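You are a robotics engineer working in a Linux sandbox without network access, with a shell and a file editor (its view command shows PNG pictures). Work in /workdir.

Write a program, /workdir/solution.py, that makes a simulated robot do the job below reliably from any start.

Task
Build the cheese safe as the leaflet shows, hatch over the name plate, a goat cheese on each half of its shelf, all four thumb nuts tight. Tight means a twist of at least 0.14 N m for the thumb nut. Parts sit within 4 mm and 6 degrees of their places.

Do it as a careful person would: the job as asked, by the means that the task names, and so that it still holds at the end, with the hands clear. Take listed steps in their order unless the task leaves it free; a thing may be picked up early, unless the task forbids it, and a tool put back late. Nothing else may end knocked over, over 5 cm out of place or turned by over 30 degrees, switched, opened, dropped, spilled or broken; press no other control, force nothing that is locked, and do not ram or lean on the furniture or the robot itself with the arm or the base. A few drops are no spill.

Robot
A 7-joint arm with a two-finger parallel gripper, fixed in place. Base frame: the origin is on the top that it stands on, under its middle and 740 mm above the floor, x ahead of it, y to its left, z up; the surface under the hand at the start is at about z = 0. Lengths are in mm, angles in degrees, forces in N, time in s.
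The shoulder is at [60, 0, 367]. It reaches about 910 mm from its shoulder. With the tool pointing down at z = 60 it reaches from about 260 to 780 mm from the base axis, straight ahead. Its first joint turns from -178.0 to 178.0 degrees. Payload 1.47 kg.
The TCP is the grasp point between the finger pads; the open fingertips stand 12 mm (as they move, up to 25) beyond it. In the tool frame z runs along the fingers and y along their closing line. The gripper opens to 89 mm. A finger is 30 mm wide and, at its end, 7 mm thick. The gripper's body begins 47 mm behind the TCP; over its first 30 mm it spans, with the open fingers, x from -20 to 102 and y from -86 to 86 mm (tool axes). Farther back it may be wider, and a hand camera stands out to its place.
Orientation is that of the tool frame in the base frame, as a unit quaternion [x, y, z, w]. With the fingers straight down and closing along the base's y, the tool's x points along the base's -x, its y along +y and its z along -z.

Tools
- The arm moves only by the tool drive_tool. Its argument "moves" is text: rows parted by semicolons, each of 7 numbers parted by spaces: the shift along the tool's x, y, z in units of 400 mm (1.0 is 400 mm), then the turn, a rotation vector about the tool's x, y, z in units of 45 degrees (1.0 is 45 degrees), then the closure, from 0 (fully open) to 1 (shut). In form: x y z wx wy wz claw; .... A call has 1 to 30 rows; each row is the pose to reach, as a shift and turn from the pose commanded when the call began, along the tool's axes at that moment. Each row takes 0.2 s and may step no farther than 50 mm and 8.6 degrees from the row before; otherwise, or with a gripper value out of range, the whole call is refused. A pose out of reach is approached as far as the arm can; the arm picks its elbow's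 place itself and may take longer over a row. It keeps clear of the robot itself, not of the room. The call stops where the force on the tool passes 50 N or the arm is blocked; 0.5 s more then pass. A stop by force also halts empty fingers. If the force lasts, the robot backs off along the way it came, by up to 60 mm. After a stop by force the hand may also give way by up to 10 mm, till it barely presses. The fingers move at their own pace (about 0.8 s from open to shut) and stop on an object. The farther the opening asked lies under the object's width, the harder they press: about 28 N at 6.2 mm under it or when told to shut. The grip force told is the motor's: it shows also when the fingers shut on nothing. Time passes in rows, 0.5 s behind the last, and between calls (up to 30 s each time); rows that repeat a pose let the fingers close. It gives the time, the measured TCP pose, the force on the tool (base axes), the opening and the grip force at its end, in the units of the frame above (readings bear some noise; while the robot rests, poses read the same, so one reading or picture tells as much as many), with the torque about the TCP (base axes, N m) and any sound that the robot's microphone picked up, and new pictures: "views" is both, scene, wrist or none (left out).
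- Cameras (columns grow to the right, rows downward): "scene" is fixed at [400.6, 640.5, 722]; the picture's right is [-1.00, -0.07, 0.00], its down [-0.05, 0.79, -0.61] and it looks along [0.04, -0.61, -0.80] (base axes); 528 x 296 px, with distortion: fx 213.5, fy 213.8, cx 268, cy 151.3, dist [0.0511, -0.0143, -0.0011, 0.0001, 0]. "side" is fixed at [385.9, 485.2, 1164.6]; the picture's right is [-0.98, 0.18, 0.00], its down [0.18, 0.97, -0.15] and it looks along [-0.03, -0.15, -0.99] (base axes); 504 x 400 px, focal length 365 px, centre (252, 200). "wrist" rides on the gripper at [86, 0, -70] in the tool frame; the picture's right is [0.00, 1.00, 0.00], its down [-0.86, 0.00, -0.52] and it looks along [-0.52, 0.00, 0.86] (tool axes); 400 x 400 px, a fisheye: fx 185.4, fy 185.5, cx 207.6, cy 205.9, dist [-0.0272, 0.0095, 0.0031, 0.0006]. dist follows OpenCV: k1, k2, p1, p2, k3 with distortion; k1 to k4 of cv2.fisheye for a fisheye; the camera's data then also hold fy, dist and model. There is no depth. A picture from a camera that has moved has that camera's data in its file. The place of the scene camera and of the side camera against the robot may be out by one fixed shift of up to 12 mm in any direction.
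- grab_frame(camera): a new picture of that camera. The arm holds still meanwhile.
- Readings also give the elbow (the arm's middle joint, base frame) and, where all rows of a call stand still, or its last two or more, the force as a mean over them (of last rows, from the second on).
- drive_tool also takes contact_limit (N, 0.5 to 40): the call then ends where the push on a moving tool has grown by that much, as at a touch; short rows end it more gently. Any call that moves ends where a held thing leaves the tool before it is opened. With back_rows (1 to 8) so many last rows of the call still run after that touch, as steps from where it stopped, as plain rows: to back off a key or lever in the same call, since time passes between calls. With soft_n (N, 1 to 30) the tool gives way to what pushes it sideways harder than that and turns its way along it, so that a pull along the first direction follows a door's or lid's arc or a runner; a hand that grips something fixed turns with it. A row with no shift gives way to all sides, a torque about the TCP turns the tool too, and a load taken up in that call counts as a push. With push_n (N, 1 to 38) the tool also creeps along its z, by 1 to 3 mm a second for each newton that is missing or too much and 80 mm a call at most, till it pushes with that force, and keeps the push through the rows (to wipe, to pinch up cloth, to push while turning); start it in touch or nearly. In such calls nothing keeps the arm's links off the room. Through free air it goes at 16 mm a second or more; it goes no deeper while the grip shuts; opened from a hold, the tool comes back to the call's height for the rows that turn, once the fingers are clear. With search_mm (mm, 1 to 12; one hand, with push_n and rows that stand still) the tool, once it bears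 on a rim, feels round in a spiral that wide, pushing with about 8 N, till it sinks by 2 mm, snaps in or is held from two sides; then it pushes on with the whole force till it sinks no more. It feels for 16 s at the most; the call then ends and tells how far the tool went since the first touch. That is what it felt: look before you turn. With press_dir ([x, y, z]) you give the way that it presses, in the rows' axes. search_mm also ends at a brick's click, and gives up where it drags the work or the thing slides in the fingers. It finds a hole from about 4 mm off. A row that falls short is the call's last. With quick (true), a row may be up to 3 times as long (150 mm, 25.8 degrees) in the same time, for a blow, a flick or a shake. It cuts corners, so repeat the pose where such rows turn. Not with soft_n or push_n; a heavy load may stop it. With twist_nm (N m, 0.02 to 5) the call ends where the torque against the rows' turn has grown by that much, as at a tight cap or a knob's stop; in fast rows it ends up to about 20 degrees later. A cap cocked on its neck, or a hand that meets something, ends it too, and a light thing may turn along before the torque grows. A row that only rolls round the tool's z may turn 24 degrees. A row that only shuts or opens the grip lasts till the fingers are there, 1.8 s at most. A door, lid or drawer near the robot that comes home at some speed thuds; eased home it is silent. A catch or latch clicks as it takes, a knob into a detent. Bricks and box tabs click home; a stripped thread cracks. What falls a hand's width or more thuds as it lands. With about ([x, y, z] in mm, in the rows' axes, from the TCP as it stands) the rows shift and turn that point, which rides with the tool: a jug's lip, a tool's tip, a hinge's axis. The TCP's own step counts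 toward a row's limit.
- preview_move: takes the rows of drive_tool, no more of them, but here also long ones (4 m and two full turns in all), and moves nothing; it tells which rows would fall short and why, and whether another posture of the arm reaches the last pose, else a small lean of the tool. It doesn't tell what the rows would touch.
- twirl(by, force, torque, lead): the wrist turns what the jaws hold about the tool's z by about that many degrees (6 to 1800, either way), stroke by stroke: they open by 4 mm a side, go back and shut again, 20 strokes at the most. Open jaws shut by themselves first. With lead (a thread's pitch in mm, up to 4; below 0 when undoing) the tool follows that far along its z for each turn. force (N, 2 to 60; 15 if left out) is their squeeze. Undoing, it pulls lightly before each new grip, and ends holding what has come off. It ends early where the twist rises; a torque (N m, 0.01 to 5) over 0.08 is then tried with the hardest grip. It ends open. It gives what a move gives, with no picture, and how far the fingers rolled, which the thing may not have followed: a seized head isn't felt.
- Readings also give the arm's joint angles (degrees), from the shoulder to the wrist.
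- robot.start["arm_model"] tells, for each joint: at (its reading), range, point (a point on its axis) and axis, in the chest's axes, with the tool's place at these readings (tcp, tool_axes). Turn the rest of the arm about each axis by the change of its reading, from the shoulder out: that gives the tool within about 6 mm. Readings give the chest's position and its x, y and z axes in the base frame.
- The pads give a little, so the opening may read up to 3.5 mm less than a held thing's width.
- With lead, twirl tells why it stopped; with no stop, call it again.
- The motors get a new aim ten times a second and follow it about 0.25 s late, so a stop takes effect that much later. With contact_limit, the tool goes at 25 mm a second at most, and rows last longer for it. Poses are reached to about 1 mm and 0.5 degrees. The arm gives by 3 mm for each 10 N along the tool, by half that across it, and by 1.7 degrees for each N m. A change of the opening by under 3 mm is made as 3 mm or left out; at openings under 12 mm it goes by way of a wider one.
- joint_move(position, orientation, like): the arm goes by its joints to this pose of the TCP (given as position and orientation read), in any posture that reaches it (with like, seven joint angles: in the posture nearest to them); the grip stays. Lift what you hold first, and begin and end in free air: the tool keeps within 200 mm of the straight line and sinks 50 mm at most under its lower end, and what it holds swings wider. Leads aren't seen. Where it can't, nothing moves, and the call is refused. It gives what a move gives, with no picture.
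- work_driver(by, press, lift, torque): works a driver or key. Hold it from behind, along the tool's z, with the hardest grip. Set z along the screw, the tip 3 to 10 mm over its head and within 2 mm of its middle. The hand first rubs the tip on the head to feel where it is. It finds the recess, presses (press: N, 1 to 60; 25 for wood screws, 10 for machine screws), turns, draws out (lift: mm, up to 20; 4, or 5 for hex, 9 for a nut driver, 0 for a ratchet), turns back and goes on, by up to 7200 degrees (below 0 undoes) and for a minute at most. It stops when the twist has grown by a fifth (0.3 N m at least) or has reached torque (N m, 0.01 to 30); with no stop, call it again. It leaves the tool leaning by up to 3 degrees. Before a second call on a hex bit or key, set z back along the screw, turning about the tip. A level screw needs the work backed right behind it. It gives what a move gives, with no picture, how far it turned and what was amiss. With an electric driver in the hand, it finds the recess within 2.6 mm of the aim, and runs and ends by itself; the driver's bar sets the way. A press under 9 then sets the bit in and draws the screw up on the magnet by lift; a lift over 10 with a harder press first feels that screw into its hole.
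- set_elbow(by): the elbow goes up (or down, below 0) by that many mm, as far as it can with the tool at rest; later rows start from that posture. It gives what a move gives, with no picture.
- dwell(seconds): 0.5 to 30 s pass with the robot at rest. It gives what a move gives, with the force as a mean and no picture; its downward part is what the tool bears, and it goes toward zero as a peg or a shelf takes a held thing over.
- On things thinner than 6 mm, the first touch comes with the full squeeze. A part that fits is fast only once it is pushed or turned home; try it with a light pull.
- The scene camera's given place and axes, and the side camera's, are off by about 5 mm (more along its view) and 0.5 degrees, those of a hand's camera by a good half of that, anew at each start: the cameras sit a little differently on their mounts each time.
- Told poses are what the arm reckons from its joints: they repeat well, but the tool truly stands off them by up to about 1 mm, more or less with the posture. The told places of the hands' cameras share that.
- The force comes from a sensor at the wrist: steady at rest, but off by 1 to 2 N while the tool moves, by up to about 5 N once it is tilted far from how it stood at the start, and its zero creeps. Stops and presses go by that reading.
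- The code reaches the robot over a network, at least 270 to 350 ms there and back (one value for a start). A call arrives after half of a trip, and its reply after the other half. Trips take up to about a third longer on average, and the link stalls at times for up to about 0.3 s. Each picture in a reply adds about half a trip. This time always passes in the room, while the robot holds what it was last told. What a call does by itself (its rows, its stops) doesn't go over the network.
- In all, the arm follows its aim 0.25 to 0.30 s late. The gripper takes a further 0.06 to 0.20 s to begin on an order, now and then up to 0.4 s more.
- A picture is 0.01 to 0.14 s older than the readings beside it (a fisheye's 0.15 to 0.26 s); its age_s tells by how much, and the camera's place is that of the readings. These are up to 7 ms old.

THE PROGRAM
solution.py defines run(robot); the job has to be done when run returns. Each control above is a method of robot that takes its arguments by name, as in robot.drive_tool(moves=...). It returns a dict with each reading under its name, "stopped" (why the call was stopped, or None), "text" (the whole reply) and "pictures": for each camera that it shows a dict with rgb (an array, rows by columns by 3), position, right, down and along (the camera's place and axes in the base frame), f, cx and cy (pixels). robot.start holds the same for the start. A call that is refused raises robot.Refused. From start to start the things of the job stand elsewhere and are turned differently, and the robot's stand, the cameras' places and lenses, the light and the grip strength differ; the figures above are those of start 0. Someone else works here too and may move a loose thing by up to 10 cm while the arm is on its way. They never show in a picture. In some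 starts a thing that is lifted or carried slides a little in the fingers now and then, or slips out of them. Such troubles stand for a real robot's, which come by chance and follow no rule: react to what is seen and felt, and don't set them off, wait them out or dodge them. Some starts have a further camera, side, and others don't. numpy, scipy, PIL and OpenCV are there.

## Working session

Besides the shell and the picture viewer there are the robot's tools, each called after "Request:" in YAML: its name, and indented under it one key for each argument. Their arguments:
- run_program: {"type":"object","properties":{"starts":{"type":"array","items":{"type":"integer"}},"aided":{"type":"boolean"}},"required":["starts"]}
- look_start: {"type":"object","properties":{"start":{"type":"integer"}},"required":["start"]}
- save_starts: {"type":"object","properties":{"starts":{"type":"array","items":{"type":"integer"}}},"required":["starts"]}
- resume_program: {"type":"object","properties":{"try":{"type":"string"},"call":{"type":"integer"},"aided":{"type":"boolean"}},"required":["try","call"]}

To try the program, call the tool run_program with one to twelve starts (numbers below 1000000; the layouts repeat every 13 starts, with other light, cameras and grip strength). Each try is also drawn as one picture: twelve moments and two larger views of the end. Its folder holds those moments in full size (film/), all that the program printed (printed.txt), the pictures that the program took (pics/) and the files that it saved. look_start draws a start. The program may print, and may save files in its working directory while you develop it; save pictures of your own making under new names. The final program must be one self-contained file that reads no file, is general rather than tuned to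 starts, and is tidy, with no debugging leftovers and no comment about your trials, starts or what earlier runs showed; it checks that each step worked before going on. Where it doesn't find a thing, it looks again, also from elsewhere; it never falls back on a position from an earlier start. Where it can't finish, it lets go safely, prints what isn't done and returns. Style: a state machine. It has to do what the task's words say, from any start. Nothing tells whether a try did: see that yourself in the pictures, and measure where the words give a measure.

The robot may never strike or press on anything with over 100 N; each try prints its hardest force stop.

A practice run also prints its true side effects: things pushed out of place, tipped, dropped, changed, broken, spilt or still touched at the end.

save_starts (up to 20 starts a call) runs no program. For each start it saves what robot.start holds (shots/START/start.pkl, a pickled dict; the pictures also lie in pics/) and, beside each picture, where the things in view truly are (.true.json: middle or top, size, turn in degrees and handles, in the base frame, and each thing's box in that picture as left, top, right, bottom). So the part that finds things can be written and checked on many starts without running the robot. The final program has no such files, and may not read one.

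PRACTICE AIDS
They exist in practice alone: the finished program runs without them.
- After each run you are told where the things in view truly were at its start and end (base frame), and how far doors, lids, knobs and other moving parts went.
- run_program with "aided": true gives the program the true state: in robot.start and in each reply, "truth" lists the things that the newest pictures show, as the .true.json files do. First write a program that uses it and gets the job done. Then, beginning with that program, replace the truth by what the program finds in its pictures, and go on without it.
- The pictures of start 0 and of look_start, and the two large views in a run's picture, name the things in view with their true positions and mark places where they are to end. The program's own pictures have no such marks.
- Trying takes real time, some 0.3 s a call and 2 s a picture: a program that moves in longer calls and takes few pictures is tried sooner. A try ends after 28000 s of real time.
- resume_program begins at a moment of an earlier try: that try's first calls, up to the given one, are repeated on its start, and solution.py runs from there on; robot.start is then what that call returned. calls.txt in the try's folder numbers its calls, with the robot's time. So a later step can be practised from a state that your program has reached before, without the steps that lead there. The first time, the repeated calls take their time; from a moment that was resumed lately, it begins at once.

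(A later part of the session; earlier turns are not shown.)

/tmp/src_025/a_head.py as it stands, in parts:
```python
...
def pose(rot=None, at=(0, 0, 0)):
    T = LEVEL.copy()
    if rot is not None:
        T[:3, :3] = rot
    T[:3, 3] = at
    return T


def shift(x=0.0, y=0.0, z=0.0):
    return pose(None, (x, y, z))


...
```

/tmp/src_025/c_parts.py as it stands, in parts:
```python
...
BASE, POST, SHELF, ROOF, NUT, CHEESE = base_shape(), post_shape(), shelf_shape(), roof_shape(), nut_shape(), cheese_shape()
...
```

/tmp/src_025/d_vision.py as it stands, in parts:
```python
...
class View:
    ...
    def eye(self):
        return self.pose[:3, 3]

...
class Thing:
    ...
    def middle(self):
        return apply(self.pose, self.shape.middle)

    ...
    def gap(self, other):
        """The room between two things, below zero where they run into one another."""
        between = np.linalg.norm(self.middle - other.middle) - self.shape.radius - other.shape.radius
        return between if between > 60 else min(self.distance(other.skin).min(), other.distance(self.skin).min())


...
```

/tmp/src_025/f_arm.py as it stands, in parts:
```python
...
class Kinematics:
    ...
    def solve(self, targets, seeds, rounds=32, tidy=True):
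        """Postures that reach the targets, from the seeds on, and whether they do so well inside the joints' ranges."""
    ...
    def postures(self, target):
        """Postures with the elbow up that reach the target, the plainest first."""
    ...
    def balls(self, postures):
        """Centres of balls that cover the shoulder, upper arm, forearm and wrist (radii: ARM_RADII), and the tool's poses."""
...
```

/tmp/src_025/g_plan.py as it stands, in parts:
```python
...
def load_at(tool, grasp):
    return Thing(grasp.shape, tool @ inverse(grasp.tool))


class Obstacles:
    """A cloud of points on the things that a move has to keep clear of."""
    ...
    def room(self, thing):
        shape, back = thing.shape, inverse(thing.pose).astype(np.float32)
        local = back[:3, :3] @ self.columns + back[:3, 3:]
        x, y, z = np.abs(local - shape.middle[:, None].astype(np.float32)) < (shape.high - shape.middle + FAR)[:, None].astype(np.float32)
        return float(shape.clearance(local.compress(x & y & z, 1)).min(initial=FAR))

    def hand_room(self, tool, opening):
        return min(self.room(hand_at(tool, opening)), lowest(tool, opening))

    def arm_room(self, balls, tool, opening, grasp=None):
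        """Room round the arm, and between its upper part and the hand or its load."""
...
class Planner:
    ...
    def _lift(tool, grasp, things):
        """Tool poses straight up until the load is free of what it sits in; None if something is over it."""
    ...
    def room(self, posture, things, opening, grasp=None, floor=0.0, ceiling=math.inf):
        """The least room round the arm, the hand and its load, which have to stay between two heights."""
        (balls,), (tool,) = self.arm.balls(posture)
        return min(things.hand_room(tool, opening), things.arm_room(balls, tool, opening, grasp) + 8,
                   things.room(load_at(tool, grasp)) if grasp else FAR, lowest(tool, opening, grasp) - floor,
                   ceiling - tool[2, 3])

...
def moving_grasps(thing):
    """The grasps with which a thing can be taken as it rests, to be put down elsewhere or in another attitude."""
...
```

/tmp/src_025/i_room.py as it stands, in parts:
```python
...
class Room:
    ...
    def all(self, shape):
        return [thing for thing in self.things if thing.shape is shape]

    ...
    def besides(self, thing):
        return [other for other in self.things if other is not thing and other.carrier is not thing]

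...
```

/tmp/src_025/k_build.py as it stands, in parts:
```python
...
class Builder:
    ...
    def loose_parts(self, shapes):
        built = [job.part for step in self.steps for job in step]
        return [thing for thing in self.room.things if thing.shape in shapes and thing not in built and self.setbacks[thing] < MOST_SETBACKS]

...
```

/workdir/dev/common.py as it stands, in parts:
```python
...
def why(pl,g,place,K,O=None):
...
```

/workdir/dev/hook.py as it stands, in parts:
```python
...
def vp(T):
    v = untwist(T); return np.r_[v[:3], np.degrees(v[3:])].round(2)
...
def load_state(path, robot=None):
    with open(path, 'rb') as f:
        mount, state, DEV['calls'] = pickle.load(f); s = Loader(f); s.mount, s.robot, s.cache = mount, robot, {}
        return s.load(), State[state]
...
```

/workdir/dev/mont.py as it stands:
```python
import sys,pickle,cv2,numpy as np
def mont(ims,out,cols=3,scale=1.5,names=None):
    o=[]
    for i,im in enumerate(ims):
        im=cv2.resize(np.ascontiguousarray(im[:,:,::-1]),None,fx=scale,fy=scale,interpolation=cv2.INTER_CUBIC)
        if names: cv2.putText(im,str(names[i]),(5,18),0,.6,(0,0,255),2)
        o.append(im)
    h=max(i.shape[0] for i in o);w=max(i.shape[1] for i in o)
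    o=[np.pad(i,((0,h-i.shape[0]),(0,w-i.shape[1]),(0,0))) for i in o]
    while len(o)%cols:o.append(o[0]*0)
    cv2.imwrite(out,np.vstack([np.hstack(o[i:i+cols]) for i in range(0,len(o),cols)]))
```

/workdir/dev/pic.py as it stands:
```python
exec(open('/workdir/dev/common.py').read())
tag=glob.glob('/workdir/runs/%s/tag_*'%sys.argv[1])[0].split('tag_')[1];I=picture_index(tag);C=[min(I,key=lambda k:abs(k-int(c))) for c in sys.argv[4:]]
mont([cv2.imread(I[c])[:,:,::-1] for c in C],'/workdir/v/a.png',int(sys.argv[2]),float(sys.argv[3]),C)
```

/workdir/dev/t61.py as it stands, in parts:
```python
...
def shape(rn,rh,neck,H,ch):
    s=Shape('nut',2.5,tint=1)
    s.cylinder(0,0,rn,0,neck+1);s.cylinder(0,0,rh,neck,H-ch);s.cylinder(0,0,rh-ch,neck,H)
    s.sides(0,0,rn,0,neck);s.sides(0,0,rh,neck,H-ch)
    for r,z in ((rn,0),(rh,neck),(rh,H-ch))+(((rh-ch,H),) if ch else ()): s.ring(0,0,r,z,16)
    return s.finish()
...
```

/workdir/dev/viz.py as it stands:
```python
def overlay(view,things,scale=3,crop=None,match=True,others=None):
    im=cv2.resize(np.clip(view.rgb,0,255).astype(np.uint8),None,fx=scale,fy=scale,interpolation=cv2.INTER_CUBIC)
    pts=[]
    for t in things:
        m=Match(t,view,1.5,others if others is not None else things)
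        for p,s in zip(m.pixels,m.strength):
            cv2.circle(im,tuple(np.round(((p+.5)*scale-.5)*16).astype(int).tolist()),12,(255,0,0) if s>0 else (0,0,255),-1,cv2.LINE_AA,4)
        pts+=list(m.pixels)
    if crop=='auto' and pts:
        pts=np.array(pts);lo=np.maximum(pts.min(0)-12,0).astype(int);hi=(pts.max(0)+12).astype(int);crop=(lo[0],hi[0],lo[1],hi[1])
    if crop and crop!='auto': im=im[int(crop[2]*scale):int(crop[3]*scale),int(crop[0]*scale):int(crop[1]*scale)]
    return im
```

```bash
cd /workdir; awk '/^[A-Z]+ call/{c=$3} c>=620&&c<=682' runs/025_start65/trace.txt | cut -c1-130; cat > dev/t77.py <<'E'
exec(open('/workdir/dev/common.py').read())
from collections import Counter
for run,c in (('025_start67',1924),('025_start65',1771)):
    b=load_state('/workdir/runs/%s/st/%d_CHOOSE.pkl'%(run,c))[0]
    for t in b.loose_parts([NUT]):
        K=b.room.besides(t)+b.room.leads;O=Obstacles(K)
        print(run,t.middle.round(),t.pose[:3,2].round(2),b.setbacks[t],Counter(why(b.planner,g,t.pose,K,O) for g in moving_grasps(t)),[(k.shape.name,round(k.gap(t))) for k in K if k.gap(t)<40],len(b.room.leads))
E
python dev/t77.py; python dev/pic.py 025_start65 4 1 656 660 665 983
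```

```text
GRASP call 626 t 994 cpu 86
  [631] last look 0.94 (0.4 0.2)
  [634] grip 11.9 28.3 (0.4 0.6 0 -0.06 -0.06 0.05)
CARRY call 636 t 1021 cpu 86
  [641] in hand 0.87 (-0.06 0.39 -0.44 0.21 -0.08 0.09) 11.9 (0.87 0.87 0.87 0.87 0.49 0.87 0.3 0.57 0.46)
  [641] carrier 0 (0 0 0 0 0 0)
  [652] refind base 0.48 (360 184.7 94.6) (0.3 0.2)
CARRY call 652 t 1056 cpu 88
  [656] in hand 0.89 (-0.02 0.48 -0.37 0.16 -0.11 0.12) 11.9 (0.89 0.89 0.89 0.89 0.51 0.89 0.25 0.58 0.55)
  [656] carrier 0 (0 -0 0 -0 -0 0)
  [665] refind base 0.49 (360 184.8 94.4) (0.3 0.1)
CARRY call 665 t 1083 cpu 90
  [669] in hand 0.9 (0.04 0.5 -0.33 0.17 -0.14 0.1) 11.9 (0.89 0.89 0.89 0.9 0.51 0.89 0.23 0.57 0.55)
  [669] carrier 0 (0 -0 0 -0 -0 0)
  [679] refind base 0.48 (360 184.8 94.3) (0.1 0)
CARRY call 679 t 1112 cpu 92
  [683] in hand 0.89 (-0.09 0.49 -0.37 0.14 -0.09 0.14) 11.9 (0.89 0.89 0.88 0.89 0.57 0.89 0.22 0.54 0.57)
  [683] carrier 0 (-0 0 0 -0 0 -0)
  [692] refind base 0.46 (360.3 184.3 94.4) (0.7 0.6)
025_start65 [568. 341.   9.] [ 0.62 -0.78 -0.  ] 0 Counter({'loaded': 33, 'table': 20, 'ik': 6, 'post': 5, 'board': 2}) [('board', 28)] 0
025_start65 [412. 343.   9.] [0.1  0.99 0.  ] 0 Counter({'loaded': 29, 'table': 20, 'post': 8, 'shelf': 6, 'ik': 2, 'nut': 1}) [('board', 28)] 0
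```

View /workdir/v/a.png

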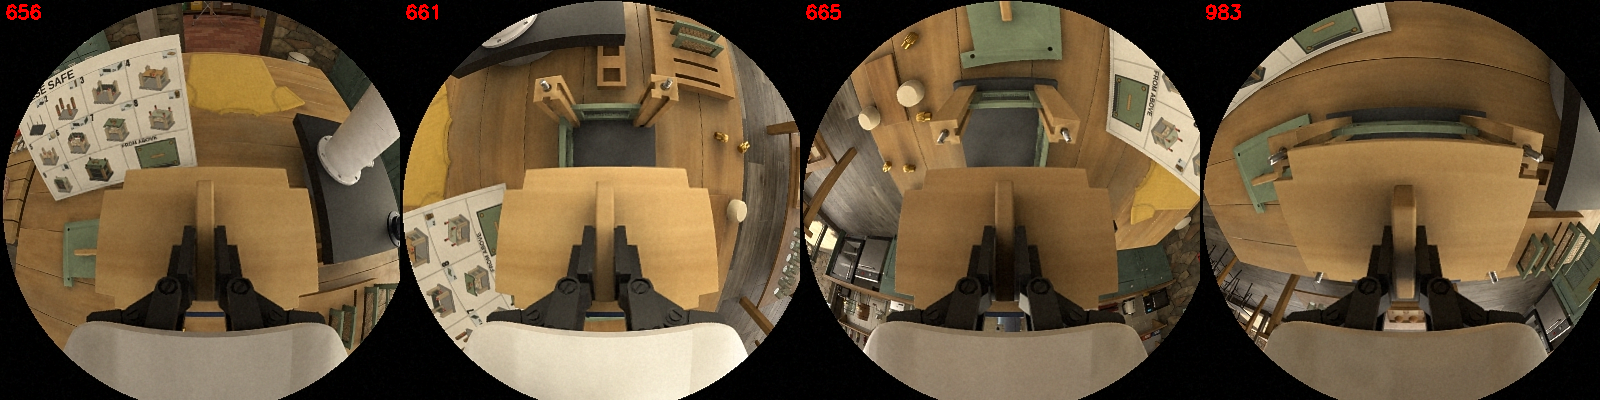

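```bash
cd /workdir; cat > dev/t77.py <<'E'
exec(open('/workdir/dev/common.py').read())
b=load_state('/workdir/runs/025_start67/st/1924_CHOOSE.pkl')[0]
print([(t.middle.round(),b.setbacks[t],t.carrier is not None) for t in b.room.all(NUT)])
for t in b.loose_parts([NUT]): print('loose',t.middle)
b=load_state('/workdir/runs/025_start65/st/1771_CHOOSE.pkl')[0]
t=b.loose_parts([NUT])[0];K=b.room.besides(t);O=Obstacles(K);pl=b.planner
for g in moving_grasps(t)[:3]:
    tool=t.pose@g.tool;lift=pl._lift(tool,g,O);print(why(pl,g,t.pose,K,O),lift and len(lift),vp(tool),np.linalg.det(tool[:3,:3]),np.abs(t.pose[:3,:3].T@t.pose[:3,:3]-np.eye(3)).max())
    if lift:
      for q in pl.arm.postures(tool)[:1]:
        tools=lift+[shift(z=20*i)@lift[-1] for i in range(1,15)];P,good=pl.arm.solve(np.array(tools),np.tile(q,(len(tools),1)),25,tidy=False)
        print(q.round(),good*1,[round(O.hand_room(T,g.width)) for T in tools],[round(O.arm_room(B,T,g.width,g)) for T,B in zip(tools,pl.arm.balls(P)[0])],[round(O.room(load_at(T,g))) for T in tools])
E
python dev/t77.py; grep -n "refind nut\|leads nut" runs/025_start67/trace.txt | head -12 | cut -c1-200
```

```text
[(array([ 80., 460.,  14.]), 9, False), (array([536., -38., 189.]), 2, True), (array([408.,  89., 189.]), 1, True), (array([ 449., -126.,  189.]), 1, True)]
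loaded 2 [ 567.69  342.12   26.81 -162.05   78.35    0.  ] 1.0000000000000004 8.881784197001252e-16
[33. 54.  1. 89. -2. 37. 86.] [1 1 1 1 1 1 1 1 1 1 1 1 1 1 1 1] [2, 22, 42, 59, 60, 60, 60, 60, 60, 60, 60, 60, 60, 60, 60, 60] [50, 66, 82, 99, 112, 119, 121, 124, 126, 128, 129, 131, 132, 133, 134, 134] [28, 33, 45, 60, 60, 60, 60, 60, 60, 60, 60, 60, 60, 60, 60, 60]
loaded 2 [562.48 348.69  30.63 152.34 -73.66  26.86] 1.0 8.881784197001252e-16
[ 42.  54.  -2.  88. -28.  42. 113.] [1 1 1 1 1 1 1 1 1 1 1 1 1 1 1 1] [2, 22, 42, 60, 60, 60, 60, 60, 60, 60, 60, 60, 60, 60, 60, 60] [75, 86, 99, 112, 115, 118, 121, 123, 125, 127, 129, 130, 131, 132, 133, 134] [28, 33, 45, 60, 60, 60, 60, 60, 60, 60, 60, 60, 60, 60, 60, 60]
loaded 2 [ 572.9   335.54   30.63 -152.34   73.66   26.87] 1.0 8.881784197001252e-16
[28. 56.  0. 83. 27. 48. 60.] [1 1 1 1 1 1 1 1 1 1 1 1 1 1 1 1] [2, 22, 42, 60, 60, 60, 60, 60, 60, 60, 60, 60, 60, 60, 60, 60] [69, 81, 94, 109, 112, 115, 118, 120, 122, 124, 125, 127, 128, 129, 130, 130] [28, 33, 45, 60, 60, 60, 60, 60, 60, 60, 60, 60, 60, 60, 60, 60]
12:  [61] leads nut ((0.75 (614 18 9)) (0.81 (447 136 9)) (0.74 (572 157 10)) (0.82 (585 222 9)) (0.05 (-78 -515 10)) (0.26 (-79 -160 10)) (0.25 (0 -514 10)))
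26:  [95] refind nut 0.78 (585.9 221.3 9.5) (1 0.8)
28:  [103] refind nut 0.84 (447.8 135.9 9.6) (1.6 5.4)
30:  [110] refind nut 0.81 (614.2 17.5 9.7) (0.8 2.4)
32:  [118] refind nut 0.77 (572.8 156.7 9.9) (27.4 167.6)
40:  [141] refind nut 0.84 (447.6 136.2 9.7) (0.6 1.6)
51:  [180] refind nut 0.81 (74.3 461.3 9.4) (6.4 2.3)
62:  [222] refind nut 0.81 (79.4 460.9 13.9) (1.1 120)
73:  [262] refind nut 0.83 (80.7 460.1 14) (0.7 0)
84:  [302] refind nut 0.83 (80.4 460.5 14) (0.7 0)
95:  [342] refind nut 0.83 (79.3 460.3 13.9) (0.8 0)
106:  [381] refind nut 0.81 (80.3 460.9 14) (0.9 0)
```

```bash
cd /workdir; ls; wc -l src/*.py; cat dev/build.sh; cat dev/ed.py
```

```text
dev
pics
runs
shots
solution.py
src
start0
v
   109 src/a_head.py
   143 src/b_shape.py
   161 src/c_parts.py
   346 src/d_vision.py
   175 src/e_find.py
   136 src/f_arm.py
   302 src/g_plan.py
   193 src/h_robot.py
   155 src/i_room.py
   101 src/j_seat.py
   574 src/k_build.py
  2395 total
#!/bin/bash
# development build: sources + hook + optional extra python text
cd /workdir; cat src/*.py dev/hook.py > solution.py; echo "$1" >> solution.py; python -c "import ast;ast.parse(open('solution.py').read())"
import sys
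def sub(f,a,b,n=1):
    p='/workdir/src/'+f+'.py';s=open(p).read()
    assert s.count(a)>=1,(f,a[:60])
    assert n!=1 or s.count(a)==1,(f,'ambiguous',a[:60])
    open(p,'w').write(s.replace(a,b))
def between(f,a,b,new):
    """replace from the start of a up to (not including) b"""
    p='/workdir/src/'+f+'.py';s=open(p).read()
    assert s.count(a)==1,(f,s.count(a),a[:60]);i=s.index(a);j=s.index(b,i+len(a)) if b else len(s)
    open(p,'w').write(s[:i]+new+s[j:])
```

```bash
cd /workdir; cat src/k_build.py
```

```text
# ---------------------------------------------------------------- the job

class Job:
    """A part's place on the base, and the height at which the part first meets what is built."""

    def __init__(self, name, shape, seat, meets):
        self.name, self.shape, self.seat, self.entry = name, shape, seat, meets - seat[2, 3]
        self.part = None


def leaflet_steps():
    shelf, top = DECK + SCREEN_HEIGHT, SOCKET_FLOOR + POST_HEIGHT
    upper = shelf + SHELF_PLATE
    corners = list(zip(('front left', 'front right', 'back right', 'back left'), CORNERS, range(0, 360, 90)))

    def screens(tier, z):
        return [Job(f'{tier} back screen', LONG_SCREEN, flat(0, ROD_Y, 0, z), top),
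                Job(f'{tier} left screen', SHORT_SCREEN, flat(-ROD_X, 0, 90, z), top),
                Job(f'{tier} right screen', SHORT_SCREEN, flat(ROD_X, 0, -90, z), top)]

    return [[Job(f'{name} post', POST, flat(a * ROD_X, b * ROD_Y, yaw, SOCKET_FLOOR), ROD_TOP) for name, (a, b), yaw in corners],
            screens('lower', DECK),
            [Job('shelf', SHELF, shift(z=shelf), top)],
            [Job(f'{name} cheese', CHEESE, shift(x, 0, upper), upper) for name, x in (('left', -45), ('right', 45))],
            screens('upper', upper),
            [Job('roof', ROOF, shift(z=top), ROD_TOP)],
            [Job(f'{name} nut', NUT, shift(a * ROD_X, b * ROD_Y, ROOF_TOP), ROD_TOP) for name, (a, b), _ in corners],
            [Job('hatch', HATCH, shift(0, -ROD_Y, DECK), ROOF_TOP + NUT_HEIGHT)]]


class Goal(namedtuple('Goal', 'job carrier seat rest entry')):
    """Where a thing is to go: `seat` is an upright frame on the carrier or the table, `rest` the thing's pose in it."""

    @property
    def frame(self):
        return self.carrier.pose @ self.seat if self.carrier else self.seat

    @property
    def place(self):
        return self.frame @ self.rest


State = enum.Enum('State', 'SURVEY INSPECT ORIENT CHOOSE LOCATE SIGHT GRASP CARRY GAUGE INSERT THREAD TIGHTEN RELEASE CHECK RECOVER PARK SEEK RETIRE DONE')
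SURVEY_HEIGHT = 325.0
MOST_SURVEYS, MOST_SETBACKS, MOST_TROUBLES = 6, 9, 60
TIGHT = 0.2  # N m; the task asks for 0.14


class Builder:
    """The state machine. Each state is a method that returns the next state or raises Trouble."""

    def __init__(self, robot):
        self.arm, self.room, self.steps = Arm(robot), Room(), leaflet_steps()
        self.planner = Planner(self.arm.kinematics)
        self.thing = self.plan = self.held = None  # the thing at hand, the plan for it, and its pose in the tool's frame
        self.way = None  # the way out into free air, while the hand is down among things
        self.views, self.surveys, self.oriented = [], 0, False
        self.setbacks, self.troubles = Counter(), 0

    def run(self, state=State.SURVEY):
        while state is not State.DONE:
            checkpoint(self, state)
            try:
                state = getattr(self, state.name.lower())()
            except Trouble as trouble:
                print(f'{state.name.lower()}: {trouble}')
                self.troubles += 1
                state = State.RECOVER if self.troubles < MOST_TROUBLES else State.RETIRE

    # ---- moving and looking

    @property
    def load(self):
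        """The grasp as it truly is, if something is held."""
        return None if self.held is None else self.plan.pick.grasp._replace(tool=inverse(self.held))

    def obstacles(self, without=None):
        return Obstacles([thing for thing in self.room.things + self.room.leads if thing is not without])

    def travel(self, posture):
        """Swings to the posture. Returns whether that could be done; if not, the posture is shunned from now on."""
        self.withdraw()
        for _ in range(3):
            path = self.planner.swing(self.arm.posture, posture, self.obstacles(), self.arm.opening, self.load)
            if not path:
                break
            if self.arm.swing(path):
                return True
        note('shun', self.arm.posture, posture.round(), bool(path))
        self.arm.kinematics.shunned.append(posture)
        return False

    def enter(self, way):
        """Swings to the outer end of a way."""
        if not self.travel(way.posture):
            raise Trouble('the arm cannot swing to where it is wanted')

    def withdraw(self, **options):
        """Goes out into free air, from where the tool stands, alongside the planned way."""
        if self.way:
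            points = np.array(self.way.tools)[:, :3, 3]
            nearest = np.linalg.norm(points - self.arm.tool[:3, 3], axis=1).argmin()
            self.arm.move(*(shift(*point - points[nearest]) @ self.arm.tool for point in points[nearest + 1:]), **options)
            self.way = None

    def look_at(self, target, least_height, count=2, views=()):
        """The given views and more of a point, each from another side and, if that can be, with nothing in between."""
        views, screens = list(views), [thing for thing in self.room.things if thing.distance(target) > 3]

        def fresh(eye):
            return all(angle(eye - target, view.eye - target) > 24 for view in views)

        def clear(eye):
            return fresh(eye) and all(thing.distance(np.linspace(target, eye, 30)[4:]).min() > 8 for thing in screens)

        for _ in range(count):
            postures = (self.planner.viewpoint(target, self.obstacles(), self.arm.opening, self.arm.posture, least_height, suits, self.load)
                        for suits in (clear, fresh))
            posture = next((q for q in postures if q is not None), None)
            if posture is not None and self.travel(posture):
                views.append(self.arm.look())
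        return views

    def measure_load(self, view):
        """Finds how the thing sits in the fingers, where it may have slid or swung. Returns it as it is in the view."""
        fits, pad = [], view.tool @ shift(z=14)
        for slide, swing in ((0, 0), (0, 4), (0, -4), (5, 0), (5, 6), (5, -6), (0, 10), (0, -10), (10, 0)):
            thing = Thing(self.thing.shape, pad @ shift(z=slide) @ turn(Y, swing) @ shift(z=-14) @ self.held)
            score = fit(thing, [view], self.room.things, (6, 4, 2.5, 1.5), ((1.5, 0.6, 2), (0.9, 3, 0.9)), pad)
            fits.append((score - 0.004 * sum(apart(view.tool @ self.held, thing.pose)), thing))
        score, thing = max(fits, key=lambda pair: pair[0])
        note('in hand', round(score, 2), vp(inverse(pad) @ thing.pose @ self.plan.pick.grasp.tool @ shift(z=14)), self.arm.opening, [round(f[0], 2) for f in fits])
        self.held = inverse(view.tool) @ thing.pose
        return thing

    def centre_nut(self):
        """Shuts the jaws on the nut crosswise once, so that the grip proper finds it on the tool's axis."""
        arm, opening, things = self.arm, self.arm.asked, self.obstacles(self.thing)
        room, sign = max((self.planner.free_roll(arm.posture, things, opening, sign), sign) for sign in (1, -1))
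        note('centre', room)
        if room >= 70:
            arm.roll(sign * min(room, 90))
            arm.grip(0)
            arm.grip(opening)
            arm.roll(-sign * min(room, 90))

    def feeler(self):
        return Feeler(self.arm, self.held @ inverse(self.plan.goal.rest), self.plan.goal.frame)

    def grip_gently(self):
        """Closes the jaws a little farther each time, until they just hold something soft. They cannot make small steps."""
        for opening in np.arange(50.4, 43.5, -0.7):
            self.arm.grip(opening + 4)
            self.arm.grip(opening)
            note('soft', opening, self.arm.opening, self.arm.squeeze)
            if self.arm.squeeze > 1.8:
                return

    def holds(self):
        grasp = self.plan.pick.grasp
        return self.arm.squeeze > 0.45 if grasp.shape is CHEESE else abs(self.arm.opening - grasp.width - 0.5) < 3

    def check_grip(self):
        if not self.holds():
            raise Trouble(f'the fingers do not hold the {self.thing.shape.name}')

    # ---- planning

    @property
    def open_jobs(self):
        """What is left of the first step that is not finished."""
        return next((jobs for step in self.steps if (jobs := [job for job in step if not job.part])), [])

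    def goals(self, shape, jobs):
        return [Goal(job, self.room.one(BASE), job.seat, mirror, job.entry) for job in jobs if job.shape is shape and not job.part
                for mirror in shape.mirrors if mirror[2, 2] > 0]

    def direct_plan(self, thing, things, goals, patience=0.5):
        return self.planner.carry(thing, fitting_grasps(thing.shape), goals, things, patience) if upright(thing) else None

    def detour(self, thing, things, goals, twice):
        """A plan that stands the thing where it has a direct plan to the goals, or that lays it down to that end."""
        shape = thing.shape
        grasps = [grasp for grasp in moving_grasps(thing) if self.planner.access(grasp, thing.pose, things)]
        options = [(self.standing_places, lambda goal: self.direct_plan(standing(shape, goal.place), things, goals, 99))]
        if twice:
            options.append((self.lying_places, lambda goal: self.detour(Thing(shape, goal.place), things, goals, False)))
        for places, useful in options if grasps else ():
            for place in places(thing)[:None if twice else 3]:
                plan = self.planner.carry(thing, grasps, place, things, 1.0 if twice else 99, useful)
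                if plan:
                    return plan
        return None

    def loose_parts(self, shapes):
        built = [job.part for step in self.steps for job in step]
        return [thing for thing in self.room.things if thing.shape in shapes and thing not in built and self.setbacks[thing] < MOST_SETBACKS]

    def shut_in(self, thing):
        """Whether a part could no longer be taken once the safe is built up to the step that wants it."""
        base, coming = self.room.one(BASE), []
        for step in self.steps:
            coming += [Thing(job.shape, base.pose @ job.seat) for job in step if not job.part]
            if step[0].shape is thing.shape:
                break
        things = Obstacles(self.room.besides(thing) + coming)
        return not any(self.planner.access(grasp, thing.pose, things) for grasp in moving_grasps(thing))

    def standing_places(self, thing):
        """Lists of goals, a list for each place, where a thing may be put down upright."""
        shape = thing.shape
        if shape in RACKED:
            rack = self.room.one(RACK)
            seats = [rack_seat(x) for x, panel in zip(RACK_SLOTS, RACKED) if panel.high[0] == shape.high[0]]
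            return [[Goal(None, rack, seat, mirror, RACK_TOP - SLOT_FLOOR) for mirror in shape.mirrors] for seat in seats
                    if all(other.distance(apply(rack.pose @ seat, shape.middle)) > 0 for other in self.room.things)]
        rests = [turn(Z, yaw) @ mirror for yaw in range(0, 360, 30) for mirror in (shape.mirrors if shape is POST else [LEVEL])]
        return [[Goal(None, None, shift(*spot), rest, 0) for rest in rests] for spot in self.room.bare_spots(shape.high[1], thing)]

    def lying_places(self, thing):
        """Lists of goals where a post or a nut may be laid down."""
        shape = thing.shape
        rests = [lying(shape, shape.high[0]) @ turn(Z, roll) for roll in range(0, 360, 90 if shape is POST else 30)]
        return [[Goal(None, None, flat(*spot[:2], yaw), rest, 0) for yaw in range(0, 360, 45) for rest in rests]
                for spot in (self.room.bare_spots(shape.radius, thing) if shape in (POST, NUT) else ())]

    def make_plan(self, thing, detours=True):
        """A plan that puts the thing in its place, or else one that brings it nearer to such a plan."""
        things, shape = self.obstacles(thing), thing.shape
        goals = self.goals(shape, self.open_jobs)
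        if shape is NUT and thing.carrier:  # it stays on the rod that it is on
            goals, detours = [goal for goal in goals if apart(goal.place, thing.pose)[0] < 20], False
        plan = self.direct_plan(thing, things, goals)
        if plan or not detours:
            return plan
        goals = goals or self.goals(shape, itertools.chain(*self.steps))
        if any(self.planner.access(grasp, goal.place, things) for grasp in fitting_grasps(shape) for goal in goals):
            return self.detour(thing, things, goals, True)
        return None

    def reroute(self, goals):
        """Plans anew to take the load, as it is held now, to the first of the goals that it can go to."""
        things = self.obstacles()
        for goal in goals:
            put = self.planner.access(self.load, goal.place, things)
            if put:
                self.plan = self.plan._replace(put=put, goal=goal)
                return True
        return False

    # ---- states

    def survey(self):
        """Looks over the whole table from two arcs."""
        arm, self.thing, self.surveys = self.arm, None, self.surveys + 1
        if self.surveys > MOST_SURVEYS:
            return State.RETIRE
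        arm.grip(FULLY_OPEN)
        if not self.room.things:
            arm.move(shift(z=max(0, SURVEY_HEIGHT - arm.tool[2, 3])) @ arm.tool)
        things, views, side = self.obstacles(), [], (-1) ** self.surveys
        for radius, headings in ((340, np.arange(120, -125, -20)), (560, np.arange(-120, 145, 15))):
            for heading in headings + 5 * (self.surveys - 1):
                tool = flat(*SHOULDER[:2], heading) @ downward((radius, 0, SURVEY_HEIGHT), 90 * side, 15)
                posture = next((q for q in arm.kinematics.postures(tool) if self.planner.suits(q, things, FULLY_OPEN)), None)
                if posture is not None and self.travel(posture):
                    views.append(arm.look())
            side = -side
        if not self.room.things:
            calibrate(views)
        self.room.find_fixtures(views)
        if not all(self.room.one(shape) for shape in (BASE, ROOF, SHELF, RACK)):
            return State.SURVEY
        if not self.oriented:
            calibrate(views, [thing for thing in self.room.things if thing.shape in (BASE, ROOF, SHELF, TRAY)])
            note('mount', vp(arm.mount))
        self.room.find_leads(views)
        self.views = views
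        return State.INSPECT

    def inspect(self):
        """Takes a close look at one lead."""
        lead = self.room.next_lead()
        if not lead:
            if any(len(self.room.all(shape)) < count for shape, count in SMALL_PARTS.items()):
                return State.SURVEY
            return State.CHOOSE if self.oriented else State.ORIENT
        self.room.leads.append(lead)
        views = self.look_at(lead.middle, CRUISE if len(self.room.all(POST)) < 4 else 130)
        self.room.leads.pop()
        if views and self.room.refind(lead, views):
            self.room.things.append(lead)
        return State.INSPECT

    def orient(self):
        """Finds the side of the base with the name plate."""
        base, views = self.room.one(BASE), self.views
        for side in (1, -1, 0):
            score = name_plate_score(base, views, self.room.things)
            if abs(score) > 0.12:
                base.pose, self.oriented = base.pose @ turn(Z, 0 if score > 0 else 180), True
                return State.CHOOSE
            views = views + self.look_at(apply(base.pose, (0, 150 * side, 0)), CRUISE, 3 * abs(side))
        print('the front of the base cannot be told')
        return State.SURVEY

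    def choose(self):
        """Picks the next part: one that the safe would shut in, else one that can go straight to its place, else any of the step."""
        if not self.open_jobs:
            return State.RETIRE
        parts = sorted(self.loose_parts([job.shape for job in self.open_jobs]),
                       key=lambda thing: (self.setbacks[thing] // 3, np.linalg.norm(thing.middle - self.arm.tool[:3, 3])))
        for things, detours in ((filter(self.shut_in, self.loose_parts([SHELF, ROOF, *SMALL_PARTS])), True), (parts, False), (parts, True)):
            for self.thing in things:
                if self.make_plan(self.thing, detours):
                    return State.LOCATE
        print('no part of this step can be taken')
        self.setbacks.clear()
        self.arm.kinematics.shunned.clear()
        unplaced = [thing for thing in self.loose_parts([job.shape for job in self.open_jobs]) if not thing.carrier]
        self.room.things = [thing for thing in self.room.things if thing not in unplaced]
        return State.SURVEY

    def locate(self):
        """Measures the thing at hand from close by, and plans its move."""
        thing = self.thing
        self.views = self.look_at(thing.middle, 130)
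        if not self.views or not self.room.refind(thing, self.views):
            return State.SEEK
        self.plan = self.make_plan(thing)
        if not self.plan:
            raise Trouble(f'the {thing.shape.name} cannot be taken as it lies')
        note('plan', thing.shape.name, self.plan.goal.job and self.plan.goal.job.name, 'cost %.1f' % self.plan.cost, vp(self.plan.pick.grasp.tool), self.plan.goal.place[:3, 3].round())
        return State.SIGHT if thing.shape is ROOF and self.plan.goal.job else State.GRASP

    def sight(self):
        """Measures the safe from where the hand will hold the roof, which then hides it."""
        arm, goal, way = self.arm, self.plan.goal, self.plan.put.loaded
        if not self.room.refind(goal.carrier, self.look_at(goal.carrier.middle, CRUISE)):
            raise Trouble('the base is not where it was')
        if apart(goal.place, self.plan.put.place)[0] > 8:
            return State.LOCATE
        arm.grip(self.plan.pick.grasp.opening)
        self.enter(way)
        self.way = way
        arm.descend(*way.tools[:1:-1])
        before = goal.carrier.pose
        score = fit(goal.carrier, [arm.look()], self.room.things, (3, 2, 1.5, 1.5), MEASURED)
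        note('sight', round(score, 2), vp(inverse(before) @ goal.carrier.pose))
        return State.GRASP

    def grasp(self):
        """Goes down to the thing, takes a last look at it, grips it and lifts it."""
        arm, thing, pick = self.arm, self.thing, self.plan.pick
        grasp = pick.grasp
        arm.grip(grasp.opening)
        self.enter(pick.empty)
        self.way = pick.empty
        arm.descend(*pick.empty.tools[:2:-1])
        view = arm.look()
        if thing.carrier:
            fit(thing, [view] + self.views, self.room.things, (3, 2, 1.5), SEATED, thing.pose)
        else:
            settle(thing, [view, view] + self.views, self.room.things, (3, 2, 1.5))
        score = support(thing, [view], self.room.things, 1.5)
        note('last look', round(score, 2), np.round(apart(thing.pose, pick.place), 1))
        if score < 0.8 * SEEN[thing.shape] or apart(thing.pose, pick.place)[0] > 8:
            raise Trouble(f'the {thing.shape.name} is not where it was')
        tool = thing.pose @ grasp.tool
        arm.move(shift(*0.9 * (pick.empty.tools[3] - pick.empty.tools[0])[:3, 3]) @ tool)
        if not arm.attempt(tool, step=4, contact_limit=5):
            raise Trouble(f'the fingers met something at the {thing.shape.name}')
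        if thing.shape is NUT and self.plan.goal.job and not thing.carrier:
            self.centre_nut()
        zero = arm.wrench
        if thing.shape is CHEESE:
            self.grip_gently()
        else:
            arm.grip(0)
        note('grip', arm.opening, arm.squeeze, (arm.wrench - zero).round(2))
        if thing.shape is NUT and abs(arm.opening - 16) < 1.5:
            thing.pose = thing.pose @ about(NUT.middle, turn(X, 180))
            raise Trouble('the nut has its neck where its head was taken to be')
        self.check_grip()
        self.held, self.way = inverse(grasp.tool), pick.loaded
        self.room.things.remove(thing)
        arm.move(arm.tool @ twist(arm.deflection((arm.wrench - zero) * (1, 1, 0, 0, 0, 0))))
        if thing.shape is NUT and thing.carrier:
            return State.THREAD
        self.withdraw(step=12)
        self.check_grip()
        return State.CARRY

    def carry(self):
        """Brings the thing to a hover over its goal, measuring both as it comes near."""
        arm, goal, put, shape = self.arm, self.plan.goal, self.plan.put, self.thing.shape
        self.enter(put.loaded)
        unseen = shape is NUT or shape in RACKED
        hover = goal.entry + HOVER + UNSEEN_SLIDE * unseen
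        for reaches in ((6, 4, 3, 2), (3, 2, 1.5), (2, 1.5)):
            self.check_grip()
            view = arm.look()
            load = Thing(shape, view.tool @ self.held) if unseen else self.measure_load(view)
            if goal.carrier and shape is not ROOF:
                before = goal.carrier.pose
                score = fit(goal.carrier, [view], self.room.things + [load], reaches, MEASURED)
                note('carrier', round(score, 2), vp(inverse(before) @ goal.carrier.pose))
                if score < SEEN[goal.carrier.shape] and not self.room.refind(goal.carrier, self.look_at(goal.carrier.middle, CRUISE)):
                    raise Trouble(f'the {goal.carrier.shape.name} is not where it was')
            tool = goal.place @ inverse(self.held)
            if np.any(np.greater(apart(tool, put.loaded.tools[0]), (8, 4))) or not np.array_equal(arm.tool, view.tool):
                self.withdraw()
                if not self.reroute([goal]):
                    raise Trouble(f'the {shape.name} cannot go to its place as it is held')
                self.setbacks[self.thing] += 0.5
                return State.CARRY if self.setbacks[self.thing] < MOST_SETBACKS else State.PARK
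            target, self.way = shift(z=hover) @ tool, put.loaded
            off = apart(arm.tool, target)[0]
            rises = [(T - put.loaded.tools[0])[:3, 3] for T in put.loaded.tools[::-1]]
            arm.descend(*[shift(*rise) @ tool for rise in rises if hover + 5 < rise[2] < arm.tool[2, 3] - tool[2, 3] + 5], target)
            if off < 2.5:
                break
        return State.GAUGE if shape in RACKED else State.THREAD if shape is NUT and goal.job else State.INSERT

    def gauge(self):
        """Feels how a panel sits in the fingers: on the rack, on the roof, or on the posts beside their grooves."""
        goal, shape = self.plan.goal, self.thing.shape
        spot = (0, 10.5, goal.entry) if not goal.job else (0, 22, ROOF_TOP - DECK) if shape is HATCH else (10, 10.5, goal.entry)
        self.held = gauge_panel(self.feeler(), shape.high[0], *spot) @ goal.rest
        if not self.reroute([goal]):
            raise Trouble(f'the {shape.name} cannot go to its place as it is held')
        return State.INSERT

    def insert(self):
        goal, thing, feeler = self.plan.goal, self.thing, self.feeler()
        seated = seat(feeler, thing.shape, goal)
        note('seat', seated, 'height %.1f' % feeler.height, vp(feeler.offset), feeler.force.round(1))
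        if not seated:
            raise Trouble(f'the {thing.shape.name} does not go in')
        self.check_grip()
        feeler.unload()
        return State.RELEASE

    def thread(self):
        """Starts the nut on its rod."""
        arm, feeler = self.arm, self.feeler()
        if not start_nut(feeler, *(self.planner.free_roll(arm.posture, self.obstacles(), arm.opening, sign) for sign in (-1, 1))):
            raise Trouble('the thread does not take the nut')
        feeler.unload()
        return State.TIGHTEN

    def tighten(self):
        """Runs the nut down its rod, then feels whether it takes the twist."""
        arm, height, seated = self.arm, self.arm.tool[2, 3], (self.plan.goal.place @ inverse(self.held))[2, 3]
        for _ in range(7):
            arm.twirl(by=1800, force=20, torque=TIGHT, lead=PITCH)
            note('twirl', arm.rolled, arm.posture, arm.wrench, height - arm.tool[2, 3])
            if arm.stopped:
                break
            height = max(height - PITCH * arm.rolled / 360, seated - 2)
            arm.move(shift(z=height - arm.tool[2, 3]) @ arm.tool)
        arm.grip(0)
        self.check_grip()
        zero, twisted = arm.wrench, 0
        for _ in range(8):
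            arm.roll(0.5)
            twisted = (zero - arm.wrench)[3:] @ arm.tool[:3, 2]
            note('twist', arm.opening, (arm.wrench - zero).round(3))
            if twisted > 0.85 * TIGHT:
                return State.RELEASE
        raise Trouble('the nut does not get tight')

    def release(self):
        goal, thing, put = self.plan.goal, self.thing, self.plan.put
        self.held, self.way = None, put.empty
        thing.pose, thing.carrier = standing(thing.shape, goal.place).pose, goal.carrier
        self.room.things.append(thing)
        self.arm.grip(put.grasp.opening)
        self.withdraw()
        if goal.job:
            return State.CHECK
        self.setbacks[thing] += 1
        return State.LOCATE if self.setbacks[thing] < MOST_SETBACKS else State.CHOOSE

    def check(self):
        """Looks whether the part has stayed in its place; if in doubt, from more sides."""
        thing, job, views = self.thing, self.plan.goal.job, [self.arm.look()]
        for more in (0, 2):
            views = self.look_at(thing.middle, CRUISE, more, views)
            if self.room.in_place(thing, views):
                job.part = thing
                return State.CHOOSE
        raise Trouble(f'the {job.name} is not in its place')

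    def recover(self):
        """Backs the hand out. What it still holds is tried again or put down, what it has lost is looked for."""
        arm, thing = self.arm, self.thing
        self.setbacks[thing] += 1
        arm.attempt(arm.tool)
        if self.held is not None and self.holds():
            if self.way and not arm.attempt(shift(z=8) @ arm.tool, step=1, contact_limit=8) and thing.shape is NUT:
                return State.RELEASE
            self.withdraw(step=8)
            return State.CARRY if self.setbacks[thing] % 3 >= 1 else State.PARK
        lost = self.held is not None
        if lost:
            self.drop()
        if self.way:
            arm.grip(max(arm.opening, self.plan.pick.grasp.opening))
            self.withdraw(step=8)
        return State.SEEK if lost else State.CHOOSE if thing and self.oriented else State.INSPECT

    def drop(self):
        """Takes a lost load to be back where it came from, in its goal, or else on the table under the hand."""
        thing, plan, here = self.thing, self.plan, self.arm.tool @ self.held
        if np.linalg.norm((here - plan.pick.place)[:2, 3]) < 30:
            thing.pose = plan.pick.place
        elif np.linalg.norm((here - plan.goal.place)[:2, 3]) < 30:
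            thing.pose, thing.carrier = standing(thing.shape, plan.goal.place).pose, plan.goal.carrier
        else:
            thing.pose, thing.carrier = shift(*(here - plan.pick.place)[:2, 3]) @ plan.pick.place, None
        self.room.things.append(thing)
        self.held = None

    def park(self):
        """Plans to put the load down, so that it can be taken anew."""
        thing = self.thing
        places = self.standing_places(thing) + self.lying_places(thing)
        if thing.shape in (ROOF, SHELF):
            places.append([Goal(None, None, levelled(self.plan.pick.place), LEVEL, 0)])
        if self.setbacks[thing] < 2 * MOST_SETBACKS and self.reroute(itertools.chain(*places)):
            return State.CARRY
        return State.RETIRE

    def seek(self):
        """Looks from higher up for a thing that is not where it was; failing that, over the whole table."""
        thing = self.thing
        self.setbacks[thing] += 0.5
        views = self.look_at(thing.middle, CRUISE, 3)
        if views and self.room.refind(thing, views):
            return State.CHOOSE
        if views and thing.carrier and thing.shape not in RACKED:
            thing.carrier = None
            if self.room.refind(thing, views):
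                return State.CHOOSE
        print(f'the {thing.shape.name} is lost from sight')
        self.room.things.remove(thing)
        return State.SURVEY

    def retire(self):
        """Lets go, takes the hand away and says how things stand."""
        arm = self.arm
        try:
            if self.held is not None:
                arm.attempt(shift(z=-lowest(arm.tool, arm.opening, self.load)) @ arm.tool, step=4, contact_limit=3)
                arm.grip(self.plan.pick.grasp.opening)
                self.held, self.way = None, None
                arm.move(arm.tool @ shift(z=-BACK_OFF))
            self.withdraw()
            arm.attempt(shift(z=max(0, CRUISE + 60 - lowest(arm.tool, arm.opening))) @ arm.tool)
        except Trouble as trouble:
            print(f'retire: {trouble}')
        undone = [job.name for step in self.steps for job in step if not job.part]
        print('not done: ' + ', '.join(undone) if undone else 'the cheese safe is built')
        return State.DONE


def standing(shape, T):
    """The thing at that pose, with a post's z axis taken upward."""
    return Thing(shape, T @ POST.mirrors[1] if shape is POST and T[2, 2] < -0.5 else T)


def run(robot):
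    Builder(robot).run()
```

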